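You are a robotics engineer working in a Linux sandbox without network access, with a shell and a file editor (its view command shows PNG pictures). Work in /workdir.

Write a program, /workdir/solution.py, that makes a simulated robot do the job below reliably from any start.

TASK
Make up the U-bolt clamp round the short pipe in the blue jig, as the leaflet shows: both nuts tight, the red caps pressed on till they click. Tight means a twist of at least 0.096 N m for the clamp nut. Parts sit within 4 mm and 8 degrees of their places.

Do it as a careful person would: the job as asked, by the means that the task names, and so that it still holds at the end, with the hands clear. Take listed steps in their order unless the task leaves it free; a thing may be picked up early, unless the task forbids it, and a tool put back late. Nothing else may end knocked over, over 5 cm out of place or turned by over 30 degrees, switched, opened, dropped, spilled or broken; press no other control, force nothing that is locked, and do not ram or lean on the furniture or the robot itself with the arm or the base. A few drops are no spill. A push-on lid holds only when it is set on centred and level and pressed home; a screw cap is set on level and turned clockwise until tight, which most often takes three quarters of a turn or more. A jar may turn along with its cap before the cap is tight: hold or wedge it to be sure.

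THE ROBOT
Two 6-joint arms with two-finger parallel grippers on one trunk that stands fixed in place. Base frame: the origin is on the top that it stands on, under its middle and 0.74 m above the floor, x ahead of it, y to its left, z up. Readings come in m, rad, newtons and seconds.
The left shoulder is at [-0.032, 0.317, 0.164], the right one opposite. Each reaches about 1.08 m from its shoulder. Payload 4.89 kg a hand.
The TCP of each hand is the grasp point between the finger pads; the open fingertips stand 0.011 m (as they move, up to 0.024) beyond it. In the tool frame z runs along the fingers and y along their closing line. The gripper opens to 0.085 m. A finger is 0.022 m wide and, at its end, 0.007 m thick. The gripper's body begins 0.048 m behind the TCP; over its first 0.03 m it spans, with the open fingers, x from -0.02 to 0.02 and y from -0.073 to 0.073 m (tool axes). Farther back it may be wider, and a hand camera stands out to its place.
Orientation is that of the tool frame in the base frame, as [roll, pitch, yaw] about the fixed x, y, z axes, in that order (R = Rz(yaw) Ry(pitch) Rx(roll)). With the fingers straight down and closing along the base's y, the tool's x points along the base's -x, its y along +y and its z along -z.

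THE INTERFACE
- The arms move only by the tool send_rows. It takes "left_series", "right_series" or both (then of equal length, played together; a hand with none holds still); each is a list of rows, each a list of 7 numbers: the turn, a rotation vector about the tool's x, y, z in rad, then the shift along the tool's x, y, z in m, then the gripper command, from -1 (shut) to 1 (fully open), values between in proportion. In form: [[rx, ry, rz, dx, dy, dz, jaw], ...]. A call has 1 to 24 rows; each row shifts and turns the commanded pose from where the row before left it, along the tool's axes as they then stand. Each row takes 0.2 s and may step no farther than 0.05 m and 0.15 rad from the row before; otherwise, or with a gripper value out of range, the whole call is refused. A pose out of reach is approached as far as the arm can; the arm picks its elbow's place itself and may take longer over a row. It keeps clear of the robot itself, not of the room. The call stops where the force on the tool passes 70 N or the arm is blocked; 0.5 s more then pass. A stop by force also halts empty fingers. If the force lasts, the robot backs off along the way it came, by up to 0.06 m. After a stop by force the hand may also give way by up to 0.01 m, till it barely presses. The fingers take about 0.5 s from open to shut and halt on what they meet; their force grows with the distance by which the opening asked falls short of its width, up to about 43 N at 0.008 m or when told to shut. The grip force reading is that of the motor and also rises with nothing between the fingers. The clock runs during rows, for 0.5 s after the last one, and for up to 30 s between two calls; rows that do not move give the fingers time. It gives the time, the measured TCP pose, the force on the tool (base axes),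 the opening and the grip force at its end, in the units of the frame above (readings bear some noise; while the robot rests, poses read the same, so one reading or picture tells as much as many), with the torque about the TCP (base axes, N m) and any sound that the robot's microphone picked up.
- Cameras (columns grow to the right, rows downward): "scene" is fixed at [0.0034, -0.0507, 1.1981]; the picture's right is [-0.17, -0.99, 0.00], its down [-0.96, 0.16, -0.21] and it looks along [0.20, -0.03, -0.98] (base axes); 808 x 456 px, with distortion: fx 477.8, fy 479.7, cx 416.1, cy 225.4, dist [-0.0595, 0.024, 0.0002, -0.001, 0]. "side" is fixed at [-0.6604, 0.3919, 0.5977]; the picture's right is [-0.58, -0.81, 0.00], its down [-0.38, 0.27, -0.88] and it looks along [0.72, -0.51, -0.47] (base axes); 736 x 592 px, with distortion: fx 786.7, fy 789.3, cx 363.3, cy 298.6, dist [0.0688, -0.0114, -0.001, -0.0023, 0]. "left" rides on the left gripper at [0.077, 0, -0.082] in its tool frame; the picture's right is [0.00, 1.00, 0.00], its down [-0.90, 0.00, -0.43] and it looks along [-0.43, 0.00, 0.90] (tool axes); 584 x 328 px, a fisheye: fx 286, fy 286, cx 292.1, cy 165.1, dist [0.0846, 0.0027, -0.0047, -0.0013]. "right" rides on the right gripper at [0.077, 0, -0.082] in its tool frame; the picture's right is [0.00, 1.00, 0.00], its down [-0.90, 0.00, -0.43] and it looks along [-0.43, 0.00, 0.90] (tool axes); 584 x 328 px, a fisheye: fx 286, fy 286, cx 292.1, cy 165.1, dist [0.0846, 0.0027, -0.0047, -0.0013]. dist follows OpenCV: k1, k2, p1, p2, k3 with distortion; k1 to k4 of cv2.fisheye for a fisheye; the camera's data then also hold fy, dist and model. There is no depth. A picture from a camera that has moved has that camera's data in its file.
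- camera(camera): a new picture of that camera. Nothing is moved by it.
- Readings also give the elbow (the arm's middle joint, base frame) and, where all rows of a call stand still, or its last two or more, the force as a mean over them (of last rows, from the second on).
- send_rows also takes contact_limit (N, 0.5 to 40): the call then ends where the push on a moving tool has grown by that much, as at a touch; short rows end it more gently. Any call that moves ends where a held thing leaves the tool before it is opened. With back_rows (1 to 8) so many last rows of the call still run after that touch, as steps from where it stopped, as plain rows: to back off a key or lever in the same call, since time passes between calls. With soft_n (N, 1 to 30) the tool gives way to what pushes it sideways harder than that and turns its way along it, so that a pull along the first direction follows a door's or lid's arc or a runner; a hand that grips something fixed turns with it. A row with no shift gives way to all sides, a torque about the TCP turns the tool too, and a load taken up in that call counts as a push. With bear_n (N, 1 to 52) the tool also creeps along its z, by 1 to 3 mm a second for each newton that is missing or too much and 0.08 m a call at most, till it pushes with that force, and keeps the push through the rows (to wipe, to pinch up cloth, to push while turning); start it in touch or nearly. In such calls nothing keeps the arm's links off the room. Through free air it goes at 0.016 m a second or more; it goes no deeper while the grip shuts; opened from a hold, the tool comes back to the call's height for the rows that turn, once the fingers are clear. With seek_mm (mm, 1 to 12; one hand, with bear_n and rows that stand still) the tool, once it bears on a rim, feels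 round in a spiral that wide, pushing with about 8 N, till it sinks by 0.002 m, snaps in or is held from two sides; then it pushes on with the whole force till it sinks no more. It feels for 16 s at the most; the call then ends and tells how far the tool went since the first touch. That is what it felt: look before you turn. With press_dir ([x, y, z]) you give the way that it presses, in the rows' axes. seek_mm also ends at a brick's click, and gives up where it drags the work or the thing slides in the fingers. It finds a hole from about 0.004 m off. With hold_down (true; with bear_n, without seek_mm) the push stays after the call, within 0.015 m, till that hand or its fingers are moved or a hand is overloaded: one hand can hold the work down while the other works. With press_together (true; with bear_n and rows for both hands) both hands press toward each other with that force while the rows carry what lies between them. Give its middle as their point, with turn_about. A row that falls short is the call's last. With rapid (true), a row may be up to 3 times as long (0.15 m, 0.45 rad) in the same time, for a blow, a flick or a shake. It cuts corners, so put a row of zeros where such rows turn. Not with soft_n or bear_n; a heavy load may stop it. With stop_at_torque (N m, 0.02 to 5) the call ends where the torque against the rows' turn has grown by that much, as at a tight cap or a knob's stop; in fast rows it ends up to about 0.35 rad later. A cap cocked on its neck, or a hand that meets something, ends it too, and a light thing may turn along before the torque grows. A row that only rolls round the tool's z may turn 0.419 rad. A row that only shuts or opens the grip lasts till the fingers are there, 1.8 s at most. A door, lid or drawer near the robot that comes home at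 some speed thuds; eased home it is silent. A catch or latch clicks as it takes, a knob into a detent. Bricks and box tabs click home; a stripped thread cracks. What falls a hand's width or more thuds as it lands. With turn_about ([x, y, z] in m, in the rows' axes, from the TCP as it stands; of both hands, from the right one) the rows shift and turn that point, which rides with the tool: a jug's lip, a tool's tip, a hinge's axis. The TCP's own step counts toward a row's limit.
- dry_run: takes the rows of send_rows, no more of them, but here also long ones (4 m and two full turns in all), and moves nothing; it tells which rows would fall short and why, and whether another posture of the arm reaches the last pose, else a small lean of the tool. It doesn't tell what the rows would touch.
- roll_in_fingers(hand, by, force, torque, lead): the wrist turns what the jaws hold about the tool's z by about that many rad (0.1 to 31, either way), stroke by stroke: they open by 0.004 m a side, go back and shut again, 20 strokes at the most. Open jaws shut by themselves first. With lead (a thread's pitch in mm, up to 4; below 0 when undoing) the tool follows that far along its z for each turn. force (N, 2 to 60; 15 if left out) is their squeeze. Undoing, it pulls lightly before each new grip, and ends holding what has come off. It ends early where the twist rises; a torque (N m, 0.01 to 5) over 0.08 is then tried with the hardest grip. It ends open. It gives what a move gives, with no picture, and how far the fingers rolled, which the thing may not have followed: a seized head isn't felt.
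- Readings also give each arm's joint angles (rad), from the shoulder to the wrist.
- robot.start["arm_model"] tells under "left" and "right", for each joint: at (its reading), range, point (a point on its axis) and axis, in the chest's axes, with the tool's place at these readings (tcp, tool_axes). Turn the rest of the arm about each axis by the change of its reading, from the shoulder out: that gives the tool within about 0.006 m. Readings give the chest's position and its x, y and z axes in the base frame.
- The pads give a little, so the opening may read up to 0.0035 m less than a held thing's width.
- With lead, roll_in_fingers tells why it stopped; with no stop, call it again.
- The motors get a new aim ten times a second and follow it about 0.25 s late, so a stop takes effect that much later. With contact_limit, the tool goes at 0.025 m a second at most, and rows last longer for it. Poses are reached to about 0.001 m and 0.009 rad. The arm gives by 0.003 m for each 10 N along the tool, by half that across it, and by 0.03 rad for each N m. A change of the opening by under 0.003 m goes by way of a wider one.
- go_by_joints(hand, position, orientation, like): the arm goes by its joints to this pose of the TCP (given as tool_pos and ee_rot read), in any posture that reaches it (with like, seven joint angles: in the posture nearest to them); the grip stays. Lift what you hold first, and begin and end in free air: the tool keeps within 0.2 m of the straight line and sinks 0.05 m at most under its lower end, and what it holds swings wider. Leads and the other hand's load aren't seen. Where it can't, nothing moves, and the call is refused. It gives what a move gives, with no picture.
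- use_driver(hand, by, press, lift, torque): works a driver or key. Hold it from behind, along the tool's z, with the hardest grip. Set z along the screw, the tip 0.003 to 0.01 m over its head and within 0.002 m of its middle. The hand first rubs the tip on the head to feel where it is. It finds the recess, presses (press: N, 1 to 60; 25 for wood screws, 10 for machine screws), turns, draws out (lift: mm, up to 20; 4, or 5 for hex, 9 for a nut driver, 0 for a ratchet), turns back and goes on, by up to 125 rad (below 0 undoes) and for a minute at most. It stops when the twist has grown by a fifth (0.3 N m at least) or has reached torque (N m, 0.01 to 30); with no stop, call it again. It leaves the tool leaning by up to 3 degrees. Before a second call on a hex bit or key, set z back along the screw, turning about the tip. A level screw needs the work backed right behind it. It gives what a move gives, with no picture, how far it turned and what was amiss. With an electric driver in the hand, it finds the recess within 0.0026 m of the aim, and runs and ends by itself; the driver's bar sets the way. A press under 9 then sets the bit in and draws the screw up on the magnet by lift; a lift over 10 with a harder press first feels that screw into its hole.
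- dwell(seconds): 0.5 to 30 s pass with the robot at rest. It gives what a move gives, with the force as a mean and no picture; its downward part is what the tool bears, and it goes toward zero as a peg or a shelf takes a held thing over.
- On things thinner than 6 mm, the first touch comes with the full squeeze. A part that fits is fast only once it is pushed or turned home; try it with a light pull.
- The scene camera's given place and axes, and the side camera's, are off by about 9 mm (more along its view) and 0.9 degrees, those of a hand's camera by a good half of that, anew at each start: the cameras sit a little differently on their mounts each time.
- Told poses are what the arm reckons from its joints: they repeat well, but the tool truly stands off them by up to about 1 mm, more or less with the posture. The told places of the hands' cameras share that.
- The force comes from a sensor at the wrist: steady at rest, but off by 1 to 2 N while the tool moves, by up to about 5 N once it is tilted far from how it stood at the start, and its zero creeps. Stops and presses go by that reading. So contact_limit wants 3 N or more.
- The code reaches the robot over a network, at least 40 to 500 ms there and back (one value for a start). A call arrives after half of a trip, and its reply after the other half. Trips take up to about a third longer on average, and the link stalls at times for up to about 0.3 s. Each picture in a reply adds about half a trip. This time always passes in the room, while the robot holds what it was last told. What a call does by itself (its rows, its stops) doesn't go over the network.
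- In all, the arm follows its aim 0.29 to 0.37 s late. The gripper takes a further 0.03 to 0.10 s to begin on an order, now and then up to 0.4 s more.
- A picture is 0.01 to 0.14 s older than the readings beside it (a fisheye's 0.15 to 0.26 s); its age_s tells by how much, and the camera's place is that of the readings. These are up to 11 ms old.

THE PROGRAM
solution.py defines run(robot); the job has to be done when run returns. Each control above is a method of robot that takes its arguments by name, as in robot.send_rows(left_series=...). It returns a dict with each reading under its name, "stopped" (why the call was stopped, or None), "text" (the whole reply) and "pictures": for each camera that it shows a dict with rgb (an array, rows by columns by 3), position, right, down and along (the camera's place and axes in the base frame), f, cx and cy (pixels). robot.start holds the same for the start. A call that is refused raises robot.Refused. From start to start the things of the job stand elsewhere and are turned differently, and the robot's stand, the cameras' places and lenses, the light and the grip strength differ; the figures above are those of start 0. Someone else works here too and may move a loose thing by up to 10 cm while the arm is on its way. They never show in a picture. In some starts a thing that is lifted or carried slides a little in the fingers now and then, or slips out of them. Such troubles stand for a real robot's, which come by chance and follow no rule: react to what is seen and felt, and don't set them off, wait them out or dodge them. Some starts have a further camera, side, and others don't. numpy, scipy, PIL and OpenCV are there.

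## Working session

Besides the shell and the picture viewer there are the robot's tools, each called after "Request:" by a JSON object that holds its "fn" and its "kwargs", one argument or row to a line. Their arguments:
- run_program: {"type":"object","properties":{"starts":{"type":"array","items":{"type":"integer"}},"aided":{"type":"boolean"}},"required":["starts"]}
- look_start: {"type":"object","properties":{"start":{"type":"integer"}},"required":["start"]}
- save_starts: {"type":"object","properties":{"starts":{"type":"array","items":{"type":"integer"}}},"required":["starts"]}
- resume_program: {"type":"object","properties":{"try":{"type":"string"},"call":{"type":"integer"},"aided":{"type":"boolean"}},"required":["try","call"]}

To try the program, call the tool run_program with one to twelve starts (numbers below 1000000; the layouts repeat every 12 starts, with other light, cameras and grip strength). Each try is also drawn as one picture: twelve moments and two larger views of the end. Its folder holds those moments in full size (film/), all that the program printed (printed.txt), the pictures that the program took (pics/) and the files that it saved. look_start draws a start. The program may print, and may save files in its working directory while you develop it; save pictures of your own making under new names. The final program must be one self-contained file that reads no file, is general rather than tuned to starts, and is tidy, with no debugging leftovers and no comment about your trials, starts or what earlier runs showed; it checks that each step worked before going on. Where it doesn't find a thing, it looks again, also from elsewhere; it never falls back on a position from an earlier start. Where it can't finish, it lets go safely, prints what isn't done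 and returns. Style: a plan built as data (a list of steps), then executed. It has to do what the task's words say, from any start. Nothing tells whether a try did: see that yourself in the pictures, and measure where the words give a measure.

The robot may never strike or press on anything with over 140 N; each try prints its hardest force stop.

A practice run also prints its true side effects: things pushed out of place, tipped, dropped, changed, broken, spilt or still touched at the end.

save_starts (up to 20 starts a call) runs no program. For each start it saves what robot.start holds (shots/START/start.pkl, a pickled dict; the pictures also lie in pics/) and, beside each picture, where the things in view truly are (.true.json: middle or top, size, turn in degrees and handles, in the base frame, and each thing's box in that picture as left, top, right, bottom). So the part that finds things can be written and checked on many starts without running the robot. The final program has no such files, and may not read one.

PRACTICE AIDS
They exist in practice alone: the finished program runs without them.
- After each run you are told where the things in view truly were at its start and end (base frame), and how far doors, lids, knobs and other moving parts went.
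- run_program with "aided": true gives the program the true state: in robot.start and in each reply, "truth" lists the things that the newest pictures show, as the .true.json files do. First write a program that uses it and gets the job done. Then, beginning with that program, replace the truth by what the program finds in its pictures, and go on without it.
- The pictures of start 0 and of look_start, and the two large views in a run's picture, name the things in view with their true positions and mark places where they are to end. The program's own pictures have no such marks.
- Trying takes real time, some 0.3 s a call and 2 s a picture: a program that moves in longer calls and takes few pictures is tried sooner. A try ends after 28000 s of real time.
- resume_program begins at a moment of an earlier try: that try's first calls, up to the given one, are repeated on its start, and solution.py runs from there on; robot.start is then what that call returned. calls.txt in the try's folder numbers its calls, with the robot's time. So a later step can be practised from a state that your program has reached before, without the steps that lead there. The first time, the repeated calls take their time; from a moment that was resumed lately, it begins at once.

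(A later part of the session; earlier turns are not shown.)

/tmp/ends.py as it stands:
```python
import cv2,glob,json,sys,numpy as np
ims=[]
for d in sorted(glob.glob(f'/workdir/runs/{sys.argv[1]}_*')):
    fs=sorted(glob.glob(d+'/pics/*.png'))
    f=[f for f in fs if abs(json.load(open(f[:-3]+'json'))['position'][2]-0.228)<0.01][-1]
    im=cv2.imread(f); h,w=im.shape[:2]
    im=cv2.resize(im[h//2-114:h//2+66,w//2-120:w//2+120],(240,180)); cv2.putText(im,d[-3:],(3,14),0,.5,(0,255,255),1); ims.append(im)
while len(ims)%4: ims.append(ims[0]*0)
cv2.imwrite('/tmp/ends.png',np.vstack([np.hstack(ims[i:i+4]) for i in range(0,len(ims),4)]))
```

View /tmp/ends.png

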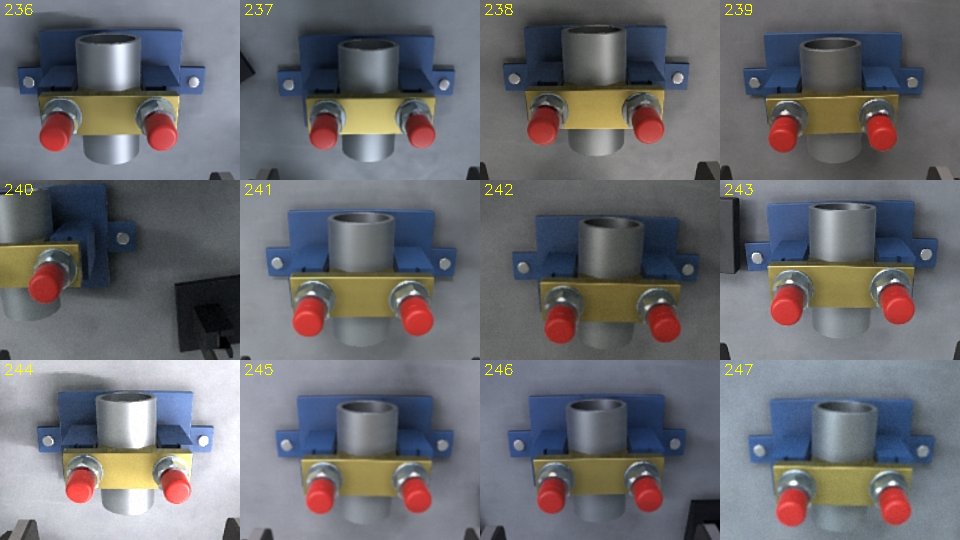

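Request:
{"fn": "run_program", "kwargs": {
  "starts": [248,249,250,251,252,253,254,255,256,257,258,259]
}}

```text
start 248: the program ran to its end; ended at 1123 s after 462 calls; force stops 0; side effects: none; picture: runs/068_start248/film.png
truly, at the start (base frame, m): u-bolt middle [0.157, 0.113, 0.051], turned -63.0 degrees; short pipe middle [0.245, 0.042, 0.021], turned -111.0 degrees; saddle middle [0.06, 0.255, 0.008], turned 143.0 degrees; clamp washer middle [0.25, -0.281, 0.027], turned -76.0 degrees; clamp washer middle [0.264, -0.336, 0.027], turned -76.0 degrees; clamp nut middle [0.088, -0.069, 0.005], turned -13.0 degrees; red thread cap middle [0.154, -0.219, 0.008], turned 162.0 degrees; clamp nut middle [0.052, -0.273, 0.005], turned 147.0 degrees; red thread cap middle [0.282, -0.094, 0.008], turned 164.0 degrees; leaflet middle [0.446, -0.094, 0.133], turned -81.0 degrees; rack post middle [0.261, -0.664, 0.128], turned -90.0 degrees; rack post middle [0.261, -0.736, 0.128], turned -90.0 degrees
truly, at the end (base frame, m): u-bolt middle [0.19, -0.08, 0.051], turned -90.0 degrees; short pipe middle [0.188, -0.08, 0.042], turned -89.0 degrees; saddle middle [0.19, -0.081, 0.063], turned 90.0 degrees; clamp washer middle [0.19, -0.053, 0.074], turned -30.0 degrees; clamp washer middle [0.19, -0.109, 0.072], turned -65.0 degrees; clamp nut middle [0.191, -0.109, 0.079], turned -92.0 degrees; red thread cap middle [0.191, -0.11, 0.094], turned -166.0 degrees; clamp nut middle [0.191, -0.053, 0.081], turned -150.0 degrees; red thread cap middle [0.191, -0.054, 0.095], turned 149.0 degrees
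put on the right cap: the cap is not where it was seen
The clamp is made up: both nuts are tight and both caps have clicked.

start 249: the program ran to its end; ended at 977 s after 442 calls; force stops 0; side effects: none; picture: runs/068_start249/film.png
truly, at the start (base frame, m): u-bolt middle [0.201, 0.088, 0.051], turned -61.0 degrees; short pipe middle [0.316, 0.292, 0.021], turned 110.0 degrees; saddle middle [0.319, 0.187, 0.008], turned 80.0 degrees; clamp washer middle [0.216, -0.274, 0.027], turned -90.0 degrees; clamp washer middle [0.216, -0.33, 0.027], turned -90.0 degrees; clamp nut middle [0.004, -0.281, 0.005], turned -58.0 degrees; red thread cap middle [0.234, -0.211, 0.008], turned 43.0 degrees; clamp nut middle [0.129, -0.259, 0.005], turned 89.0 degrees; red thread cap middle [0.241, -0.176, 0.008], turned 2.0 degrees; leaflet middle [0.472, -0.113, 0.133], turned -89.0 degrees; rack post middle [0.261, -0.664, 0.128], turned -90.0 degrees; washer board middle [0.216, -0.302, 0.015], turned -90.0 degrees; rack post middle [0.261, -0.736, 0.128], turned -90.0 degrees
truly, at the end (base frame, m): u-bolt middle [0.19, -0.079, 0.051], turned -90.0 degrees; short pipe middle [0.192, -0.08, 0.042], turned 90.0 degrees; saddle middle [0.19, -0.079, 0.063], turned 89.0 degrees; clamp washer middle [0.191, -0.051, 0.072], turned 176.0 degrees; clamp washer middle [0.19, -0.107, 0.074], turned -101.0 degrees; clamp nut middle [0.19, -0.107, 0.081], turned -31.0 degrees; red thread cap middle [0.191, -0.051, 0.095], turned 57.0 degrees; clamp nut middle [0.191, -0.051, 0.079], turned 89.0 degrees; red thread cap middle [0.19, -0.106, 0.095], turned 16.0 degrees
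put on the left cap: the fingers met something over the cap
The clamp is made up: both nuts are tight and both caps have clicked.

start 250: the program ran to its end; ended at 1144 s after 498 calls; force stops 0; side effects: none; picture: runs/068_start250/film.png
truly, at the start (base frame, m): u-bolt middle [0.26, 0.15, 0.051], turned -72.0 degrees; short pipe middle [0.371, 0.317, 0.021], turned -90.0 degrees; saddle middle [0.054, 0.109, 0.008], turned 76.0 degrees; clamp washer middle [0.231, -0.222, 0.027], turned -114.0 degrees; clamp washer middle [0.209, -0.274, 0.027], turned -114.0 degrees; clamp nut middle [0.259, -0.117, 0.005], turned -169.0 degrees; red thread cap middle [0.023, -0.109, 0.008], turned -51.0 degrees; clamp nut middle [0.1, -0.11, 0.005], turned -72.0 degrees; red thread cap middle [0.11, -0.026, 0.008], turned 109.0 degrees; leaflet middle [0.458, -0.069, 0.133], turned -87.0 degrees; black holder middle [0.26, 0.151, 0.026], turned -72.0 degrees; washer board middle [0.22, -0.248, 0.015], turned -114.0 degrees; rack post middle [0.261, -0.614, 0.128], turned -90.0 degrees
truly, at the end (base frame, m): u-bolt middle [0.19, -0.029, 0.051], turned -90.0 degrees; short pipe middle [0.192, -0.03, 0.042], turned -88.0 degrees; saddle middle [0.19, -0.029, 0.063], turned 90.0 degrees; clamp washer middle [0.19, -0.001, 0.072], turned -12.0 degrees; clamp washer middle [0.19, -0.057, 0.074], turned -119.0 degrees; clamp nut middle [0.19, -0.057, 0.081], turned -151.0 degrees; red thread cap middle [0.19, -0.001, 0.095], turned -126.0 degrees; clamp nut middle [0.19, -0.001, 0.08], turned -150.0 degrees; red thread cap middle [0.19, -0.057, 0.095], turned -50.0 degrees
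put the saddle over the legs: the saddle slipped out of the fingers
put the saddle over the legs: stopped in row 1 (right hand): the held thing left the tool; the commanded pose is now the measured one
The clamp is made up: both nuts are tight and both caps have clicked.

start 251: the program ran to its end; ended at 1292 s after 516 calls; force stops 0; side effects: none; picture: runs/068_start251/film.png
truly, at the start (base frame, m): u-bolt middle [0.171, 0.108, 0.051], turned -120.0 degrees; short pipe middle [0.04, 0.274, 0.021], turned -8.0 degrees; saddle middle [0.329, 0.287, 0.008], turned 5.0 degrees; clamp washer middle [0.087, -0.245, 0.027], turned -51.0 degrees; clamp washer middle [0.122, -0.288, 0.027], turned -51.0 degrees; clamp nut middle [0.078, -0.129, 0.005], turned 16.0 degrees; red thread cap middle [0.082, -0.089, 0.008], turned -25.0 degrees; clamp nut middle [0.277, -0.163, 0.005], turned -121.0 degrees; red thread cap middle [0.235, -0.405, 0.008], turned 140.0 degrees; leaflet middle [0.428, -0.063, 0.133], turned -95.0 degrees; black holder middle [0.171, 0.107, 0.026], turned -120.0 degrees
truly, at the end (base frame, m): u-bolt middle [0.19, -0.079, 0.051], turned -90.0 degrees; short pipe middle [0.19, -0.08, 0.042], turned -90.0 degrees; saddle middle [0.19, -0.079, 0.063], turned -90.0 degrees; clamp washer middle [0.19, -0.051, 0.072], turned -123.0 degrees; clamp washer middle [0.19, -0.107, 0.074], turned -92.0 degrees; clamp nut middle [0.19, -0.051, 0.08], turned 29.0 degrees; red thread cap middle [0.19, -0.107, 0.095], turned -102.0 degrees; clamp nut middle [0.19, -0.107, 0.081], turned -150.0 degrees; red thread cap middle [0.19, -0.051, 0.094], turned -174.0 degrees
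lay the pipe between its legs: the pipe lies too near the robot for this grasp
put on the left cap: the cap is not where it was seen
The clamp is made up: both nuts are tight and both caps have clicked.

start 252: the program ran to its end; ended at 1139 s after 468 calls; force stops 0; side effects: none; picture: runs/068_start252/film.png
truly, at the start (base frame, m): u-bolt middle [0.207, 0.146, 0.051], turned -82.0 degrees; short pipe middle [0.296, 0.295, 0.021], turned 52.0 degrees; saddle middle [0.001, 0.165, 0.008], turned 68.0 degrees; clamp washer middle [0.164, -0.155, 0.027], turned -75.0 degrees; clamp washer middle [0.178, -0.209, 0.027], turned -75.0 degrees; clamp nut middle [0.131, -0.323, 0.005], turned 49.0 degrees; red thread cap middle [0.065, -0.266, 0.008], turned 102.0 degrees; clamp nut middle [0.238, 0.049, 0.005], turned -153.0 degrees; red thread cap middle [-0.004, -0.282, 0.008], turned 28.0 degrees; leaflet middle [0.413, -0.057, 0.133], turned -76.0 degrees; rack post middle [0.211, -0.614, 0.128], turned -90.0 degrees; rack post middle [0.211, -0.686, 0.128], turned -90.0 degrees; post holder middle [0.215, -0.65, 0.015], turned -90.0 degrees; black holder middle [0.208, 0.146, 0.026], turned -82.0 degrees; washer board middle [0.171, -0.182, 0.015], turned -75.0 degrees
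truly, at the end (base frame, m): u-bolt middle [0.14, -0.029, 0.051], turned -90.0 degrees; short pipe middle [0.141, -0.03, 0.042], turned -89.0 degrees; saddle middle [0.14, -0.03, 0.064], turned -89.0 degrees; clamp washer middle [0.14, 0.0, 0.073], turned 24.0 degrees; clamp washer middle [0.14, -0.056, 0.073], turned -30.0 degrees; clamp nut middle [0.14, -0.057, 0.081], turned -28.0 degrees; red thread cap middle [0.141, -0.001, 0.094], turned 57.0 degrees; clamp nut middle [0.14, -0.001, 0.079], turned 149.0 degrees; red thread cap middle [0.14, -0.057, 0.095], turned 136.0 degrees
The clamp is made up: both nuts are tight and both caps have clicked.

start 253: the program ran to its end; ended at 1129 s after 495 calls; force stops 0; side effects: none; picture: runs/068_start253/film.png
truly, at the start (base frame, m): u-bolt middle [0.136, 0.124, 0.051], turned -59.0 degrees; short pipe middle [0.292, 0.063, 0.021], turned 50.0 degrees; saddle middle [0.283, 0.229, 0.008], turned 131.0 degrees; clamp washer middle [0.246, -0.287, 0.027], turned -99.0 degrees; clamp washer middle [0.237, -0.342, 0.027], turned -99.0 degrees; clamp nut middle [0.261, -0.067, 0.005], turned 19.0 degrees; red thread cap middle [0.107, -0.029, 0.008], turned -89.0 degrees; clamp nut middle [0.046, -0.244, 0.005], turned 156.0 degrees; red thread cap middle [0.148, -0.006, 0.008], turned -65.0 degrees; leaflet middle [0.463, -0.014, 0.133], turned -87.0 degrees; washer board middle [0.241, -0.314, 0.015], turned -99.0 degrees
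truly, at the end (base frame, m): u-bolt middle [0.19, -0.08, 0.051], turned -90.0 degrees; short pipe middle [0.189, -0.08, 0.042], turned 91.0 degrees; saddle middle [0.19, -0.079, 0.063], turned 90.0 degrees; clamp washer middle [0.191, -0.051, 0.072], turned 180.0 degrees; clamp washer middle [0.19, -0.107, 0.074], turned -148.0 degrees; clamp nut middle [0.191, -0.107, 0.081], turned -150.0 degrees; red thread cap middle [0.191, -0.106, 0.095], turned -42.0 degrees; clamp nut middle [0.191, -0.051, 0.079], turned 149.0 degrees; red thread cap middle [0.191, -0.05, 0.094], turned -19.0 degrees
put the saddle over the legs: the saddle is not where it was seen
put the saddle over the legs: the saddle is not where it was seen
The clamp is made up: both nuts are tight and both caps have clicked.

start 254: the program ran to its end; ended at 1220 s after 461 calls; force stops 0; side effects: none; picture: runs/068_start254/film.png
truly, at the start (base frame, m): u-bolt middle [0.166, 0.09, 0.051], turned -87.0 degrees; short pipe middle [0.084, 0.049, 0.021], turned 2.0 degrees; saddle middle [0.305, 0.145, 0.008], turned -149.0 degrees; clamp washer middle [0.233, -0.263, 0.027], turned -99.0 degrees; clamp washer middle [0.224, -0.319, 0.027], turned -99.0 degrees; clamp nut middle [0.341, -0.142, 0.005], turned -163.0 degrees; red thread cap middle [0.307, -0.322, 0.008], turned -111.0 degrees; clamp nut middle [0.082, -0.113, 0.005], turned 88.0 degrees; red thread cap middle [0.32, -0.387, 0.008], turned 7.0 degrees; leaflet middle [0.484, -0.165, 0.133], turned -94.0 degrees; rack post middle [0.261, -0.664, 0.128], turned -90.0 degrees; rack post middle [0.261, -0.736, 0.128], turned -90.0 degrees; washer board middle [0.229, -0.291, 0.015], turned -99.0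 degrees; black holder middle [0.167, 0.09, 0.026], turned -87.0 degrees
truly, at the end (base frame, m): u-bolt middle [0.19, -0.079, 0.051], turned -90.0 degrees; short pipe middle [0.189, -0.08, 0.042], turned -91.0 degrees; saddle middle [0.19, -0.08, 0.063], turned -91.0 degrees; clamp washer middle [0.19, -0.051, 0.073], turned -55.0 degrees; clamp washer middle [0.19, -0.107, 0.073], turned -95.0 degrees; clamp nut middle [0.189, -0.107, 0.081], turned -152.0 degrees; red thread cap middle [0.19, -0.051, 0.094], turned -67.0 degrees; clamp nut middle [0.19, -0.051, 0.08], turned 30.0 degrees; red thread cap middle [0.189, -0.106, 0.096], turned 81.0 degrees
The clamp is made up: both nuts are tight and both caps have clicked.

start 255: the program ran to its end; ended at 1051 s after 431 calls; force stops 0; side effects: none; picture: runs/068_start255/film.png
truly, at the start (base frame, m): u-bolt middle [0.229, 0.18, 0.051], turned -90.0 degrees; short pipe middle [0.054, 0.249, 0.021], turned -18.0 degrees; saddle middle [0.31, 0.031, 0.008], turned 48.0 degrees; clamp washer middle [0.168, -0.142, 0.027], turned -97.0 degrees; clamp washer middle [0.161, -0.197, 0.027], turned -97.0 degrees; clamp nut middle [0.178, -0.309, 0.005], turned 119.0 degrees; red thread cap middle [0.167, 0.123, 0.008], turned -132.0 degrees; clamp nut middle [-0.023, -0.097, 0.005], turned 99.0 degrees; red thread cap middle [0.322, -0.164, 0.008], turned 36.0 degrees; leaflet middle [0.471, 0.028, 0.133], turned -87.0 degrees; black holder middle [0.23, 0.18, 0.026], turned -90.0 degrees
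truly, at the end (base frame, m): u-bolt middle [0.19, -0.03, 0.051], turned -90.0 degrees; short pipe middle [0.192, -0.03, 0.042], turned -89.0 degrees; saddle middle [0.19, -0.029, 0.063], turned 91.0 degrees; clamp washer middle [0.191, -0.001, 0.073], turned -7.0 degrees; clamp washer middle [0.19, -0.058, 0.073], turned -90.0 degrees; clamp nut middle [0.19, -0.057, 0.08], turned -150.0 degrees; red thread cap middle [0.19, -0.057, 0.096], turned -176.0 degrees; clamp nut middle [0.191, -0.001, 0.08], turned 16.0 degrees; red thread cap middle [0.191, -0.001, 0.094], turned 20.0 degrees
The clamp is made up: both nuts are tight and both caps have clicked.

start 256: the program ran to its end; ended at 981 s after 446 calls; force stops 0; side effects: none; picture: runs/068_start256/film.png
truly, at the start (base frame, m): u-bolt middle [0.224, 0.102, 0.051], turned -96.0 degrees; short pipe middle [0.108, 0.107, 0.021], turned 120.0 degrees; saddle middle [0.045, -0.103, 0.008], turned 112.0 degrees; clamp washer middle [0.235, -0.328, 0.027], turned -104.0 degrees; clamp washer middle [0.222, -0.382, 0.027], turned -104.0 degrees; clamp nut middle [0.081, -0.189, 0.005], turned -43.0 degrees; red thread cap middle [0.252, -0.178, 0.008], turned 34.0 degrees; clamp nut middle [0.259, 0.009, 0.005], turned -135.0 degrees; red thread cap middle [0.166, -0.217, 0.008], turned 160.0 degrees; leaflet middle [0.438, 0.011, 0.133], turned -98.0 degrees; rack post middle [0.261, -0.664, 0.128], turned -90.0 degrees; rack post middle [0.261, -0.736, 0.128], turned -90.0 degrees; washer board middle [0.228, -0.355, 0.015], turned -104.0 degrees
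truly, at the end (base frame, m): u-bolt middle [0.19, -0.08, 0.051], turned -90.0 degrees; short pipe middle [0.19, -0.08, 0.042], turned 90.0 degrees; saddle middle [0.19, -0.081, 0.063], turned 90.0 degrees; clamp washer middle [0.191, -0.053, 0.073], turned -64.0 degrees; clamp washer middle [0.191, -0.109, 0.073], turned -63.0 degrees; clamp nut middle [0.191, -0.109, 0.08], turned -31.0 degrees; red thread cap middle [0.191, -0.053, 0.095], turned 47.0 degrees; clamp nut middle [0.191, -0.053, 0.08], turned -89.0 degrees; red thread cap middle [0.191, -0.109, 0.094], turned 175.0 degrees
put the saddle over the legs: the saddle is not where it was seen
The clamp is made up: both nuts are tight and both caps have clicked.

start 257: the program ran to its end; ended at 1167 s after 477 calls; force stops 0; side effects: none; picture: runs/068_start257/film.png
truly, at the start (base frame, m): u-bolt middle [0.25, 0.151, 0.051], turned -76.0 degrees; short pipe middle [0.027, 0.094, 0.021], turned 95.0 degrees; saddle middle [0.375, 0.29, 0.008], turned 120.0 degrees; clamp washer middle [0.233, -0.261, 0.027], turned -93.0 degrees; clamp washer middle [0.23, -0.317, 0.027], turned -93.0 degrees; clamp nut middle [0.4, -0.342, 0.005], turned -5.0 degrees; red thread cap middle [0.194, -0.17, 0.008], turned -46.0 degrees; clamp nut middle [0.067, -0.058, 0.005], turned 100.0 degrees; red thread cap middle [0.041, -0.264, 0.008], turned 8.0 degrees; leaflet middle [0.457, -0.029, 0.133], turned -93.0 degrees; rack post middle [0.261, -0.614, 0.128], turned -90.0 degrees; rack post middle [0.261, -0.686, 0.128], turned -90.0 degrees; black holder middle [0.25, 0.151, 0.026], turned -76.0 degrees
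truly, at the end (base frame, m): u-bolt middle [0.19, -0.029, 0.051], turned -90.0 degrees; short pipe middle [0.188, -0.029, 0.042], turned 88.0 degrees; saddle middle [0.19, -0.029, 0.063], turned 89.0 degrees; clamp washer middle [0.191, -0.001, 0.073], turned -2.0 degrees; clamp washer middle [0.19, -0.057, 0.073], turned -91.0 degrees; clamp nut middle [0.19, -0.001, 0.08], turned 31.0 degrees; red thread cap middle [0.19, -0.001, 0.094], turned -31.0 degrees; clamp nut middle [0.189, -0.057, 0.08], turned -30.0 degrees; red thread cap middle [0.189, -0.057, 0.095], turned 54.0 degrees
The clamp is made up: both nuts are tight and both caps have clicked.

start 258: the program ran to its end; ended at 1281 s after 585 calls; force stops 0; side effects: none; picture: runs/068_start258/film.png
truly, at the start (base frame, m): u-bolt middle [0.285, 0.073, 0.051], turned -91.0 degrees; short pipe middle [0.097, 0.16, 0.021], turned -114.0 degrees; saddle middle [0.303, -0.123, 0.008], turned -147.0 degrees; clamp washer middle [0.272, -0.242, 0.027], turned -71.0 degrees; clamp washer middle [0.289, -0.295, 0.027], turned -71.0 degrees; clamp nut middle [0.101, -0.229, 0.005], turned -173.0 degrees; red thread cap middle [0.138, -0.32, 0.008], turned -48.0 degrees; clamp nut middle [-0.019, -0.347, 0.005], turned 139.0 degrees; red thread cap middle [0.087, -0.16, 0.008], turned 76.0 degrees; leaflet middle [0.483, -0.113, 0.133], turned -97.0 degrees; rack post middle [0.261, -0.664, 0.128], turned -90.0 degrees; rack post middle [0.261, -0.736, 0.128], turned -90.0 degrees; black holder middle [0.286, 0.073, 0.026], turned -91.0 degrees; post holder middle [0.265, -0.7, 0.015], turned -90.0 degrees
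truly, at the end (base frame, m): u-bolt middle [0.19, -0.079, 0.051], turned -90.0 degrees; short pipe middle [0.189, -0.08, 0.042], turned -89.0 degrees; saddle middle [0.19, -0.079, 0.063], turned -91.0 degrees; clamp washer middle [0.19, -0.051, 0.072], turned -124.0 degrees; clamp washer middle [0.19, -0.107, 0.073], turned -5.0 degrees; clamp nut middle [0.19, -0.051, 0.079], turned -150.0 degrees; red thread cap middle [0.19, -0.106, 0.095], turned 87.0 degrees; clamp nut middle [0.19, -0.107, 0.081], turned -30.0 degrees; red thread cap middle [0.19, -0.05, 0.094], turned 91.0 degrees
put on the right nut: the nut lies too near the robot for this grasp
The clamp is made up: both nuts are tight and both caps have clicked.

start 259: the program ran to its end; ended at 1243 s after 516 calls; force stops 0; side effects: none; picture: runs/068_start259/film.png
truly, at the start (base frame, m): u-bolt middle [0.287, 0.115, 0.051], turned -88.0 degrees; short pipe middle [0.278, -0.01, 0.021], turned -1.0 degrees; saddle middle [0.063, -0.096, 0.008], turned -45.0 degrees; clamp washer middle [0.302, -0.264, 0.027], turned -74.0 degrees; clamp washer middle [0.318, -0.318, 0.027], turned -74.0 degrees; clamp nut middle [-0.018, -0.178, 0.005], turned -38.0 degrees; red thread cap middle [0.291, -0.123, 0.008], turned 81.0 degrees; clamp nut middle [0.291, -0.166, 0.005], turned 39.0 degrees; red thread cap middle [0.116, -0.304, 0.008], turned -11.0 degrees; leaflet middle [0.459, 0.036, 0.133], turned -89.0 degrees; rack post middle [0.261, -0.664, 0.128], turned -90.0 degrees; rack post middle [0.261, -0.736, 0.128], turned -90.0 degrees; post holder middle [0.265, -0.7, 0.015], turned -90.0 degrees; black holder middle [0.287, 0.115, 0.026], turned -88.0 degrees
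truly, at the end (base frame, m): u-bolt middle [0.19, -0.079, 0.051], turned -90.0 degrees; short pipe middle [0.19, -0.08, 0.042], turned -92.0 degrees; saddle middle [0.191, -0.08, 0.063], turned -91.0 degrees; clamp washer middle [0.191, -0.051, 0.073], turned 62.0 degrees; clamp washer middle [0.191, -0.107, 0.073], turned -78.0 degrees; clamp nut middle [0.191, -0.107, 0.08], turned 30.0 degrees; red thread cap middle [0.191, -0.051, 0.094], turned 66.0 degrees; clamp nut middle [0.191, -0.051, 0.08], turned 32.0 degrees; red thread cap middle [0.192, -0.107, 0.095], turned 95.0 degrees
stand the U-bolt in the jig: the U-bolt slipped out of the fingers
lay the pipe between its legs: the pipe is not where it was seen
The clamp is made up: both nuts are tight and both caps have clicked.
```

```bash
cd /workdir && cmp solution.py /tmp/solution_065.py && echo same && wc -l solution.py && python -m py_compile solution.py && echo compiles && python /tmp/ends.py 068 && ls -la /tmp/ends.png
```

```text
same
2041 solution.py
compiles
-rw-r--r-- 1 agent agent 717889 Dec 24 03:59 /tmp/ends.png
```

View /tmp/ends.png

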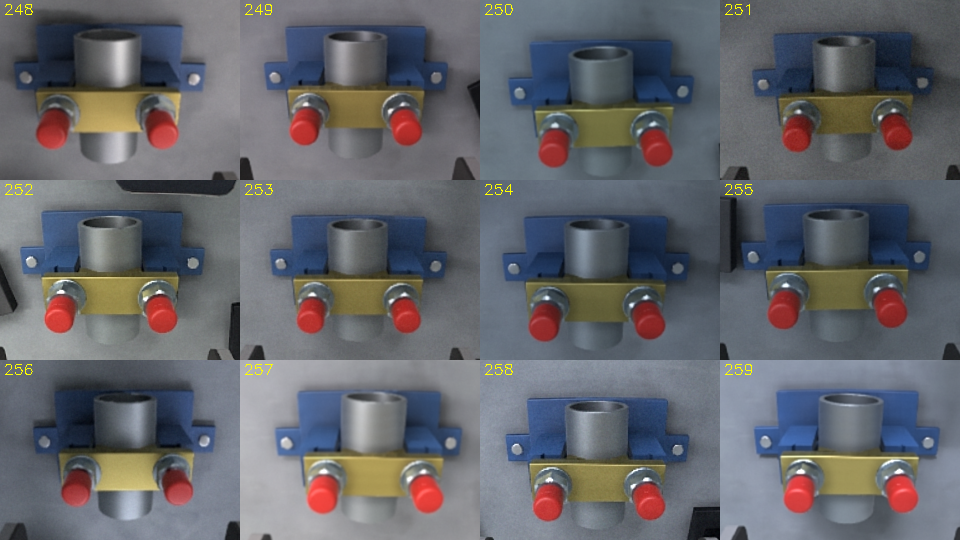

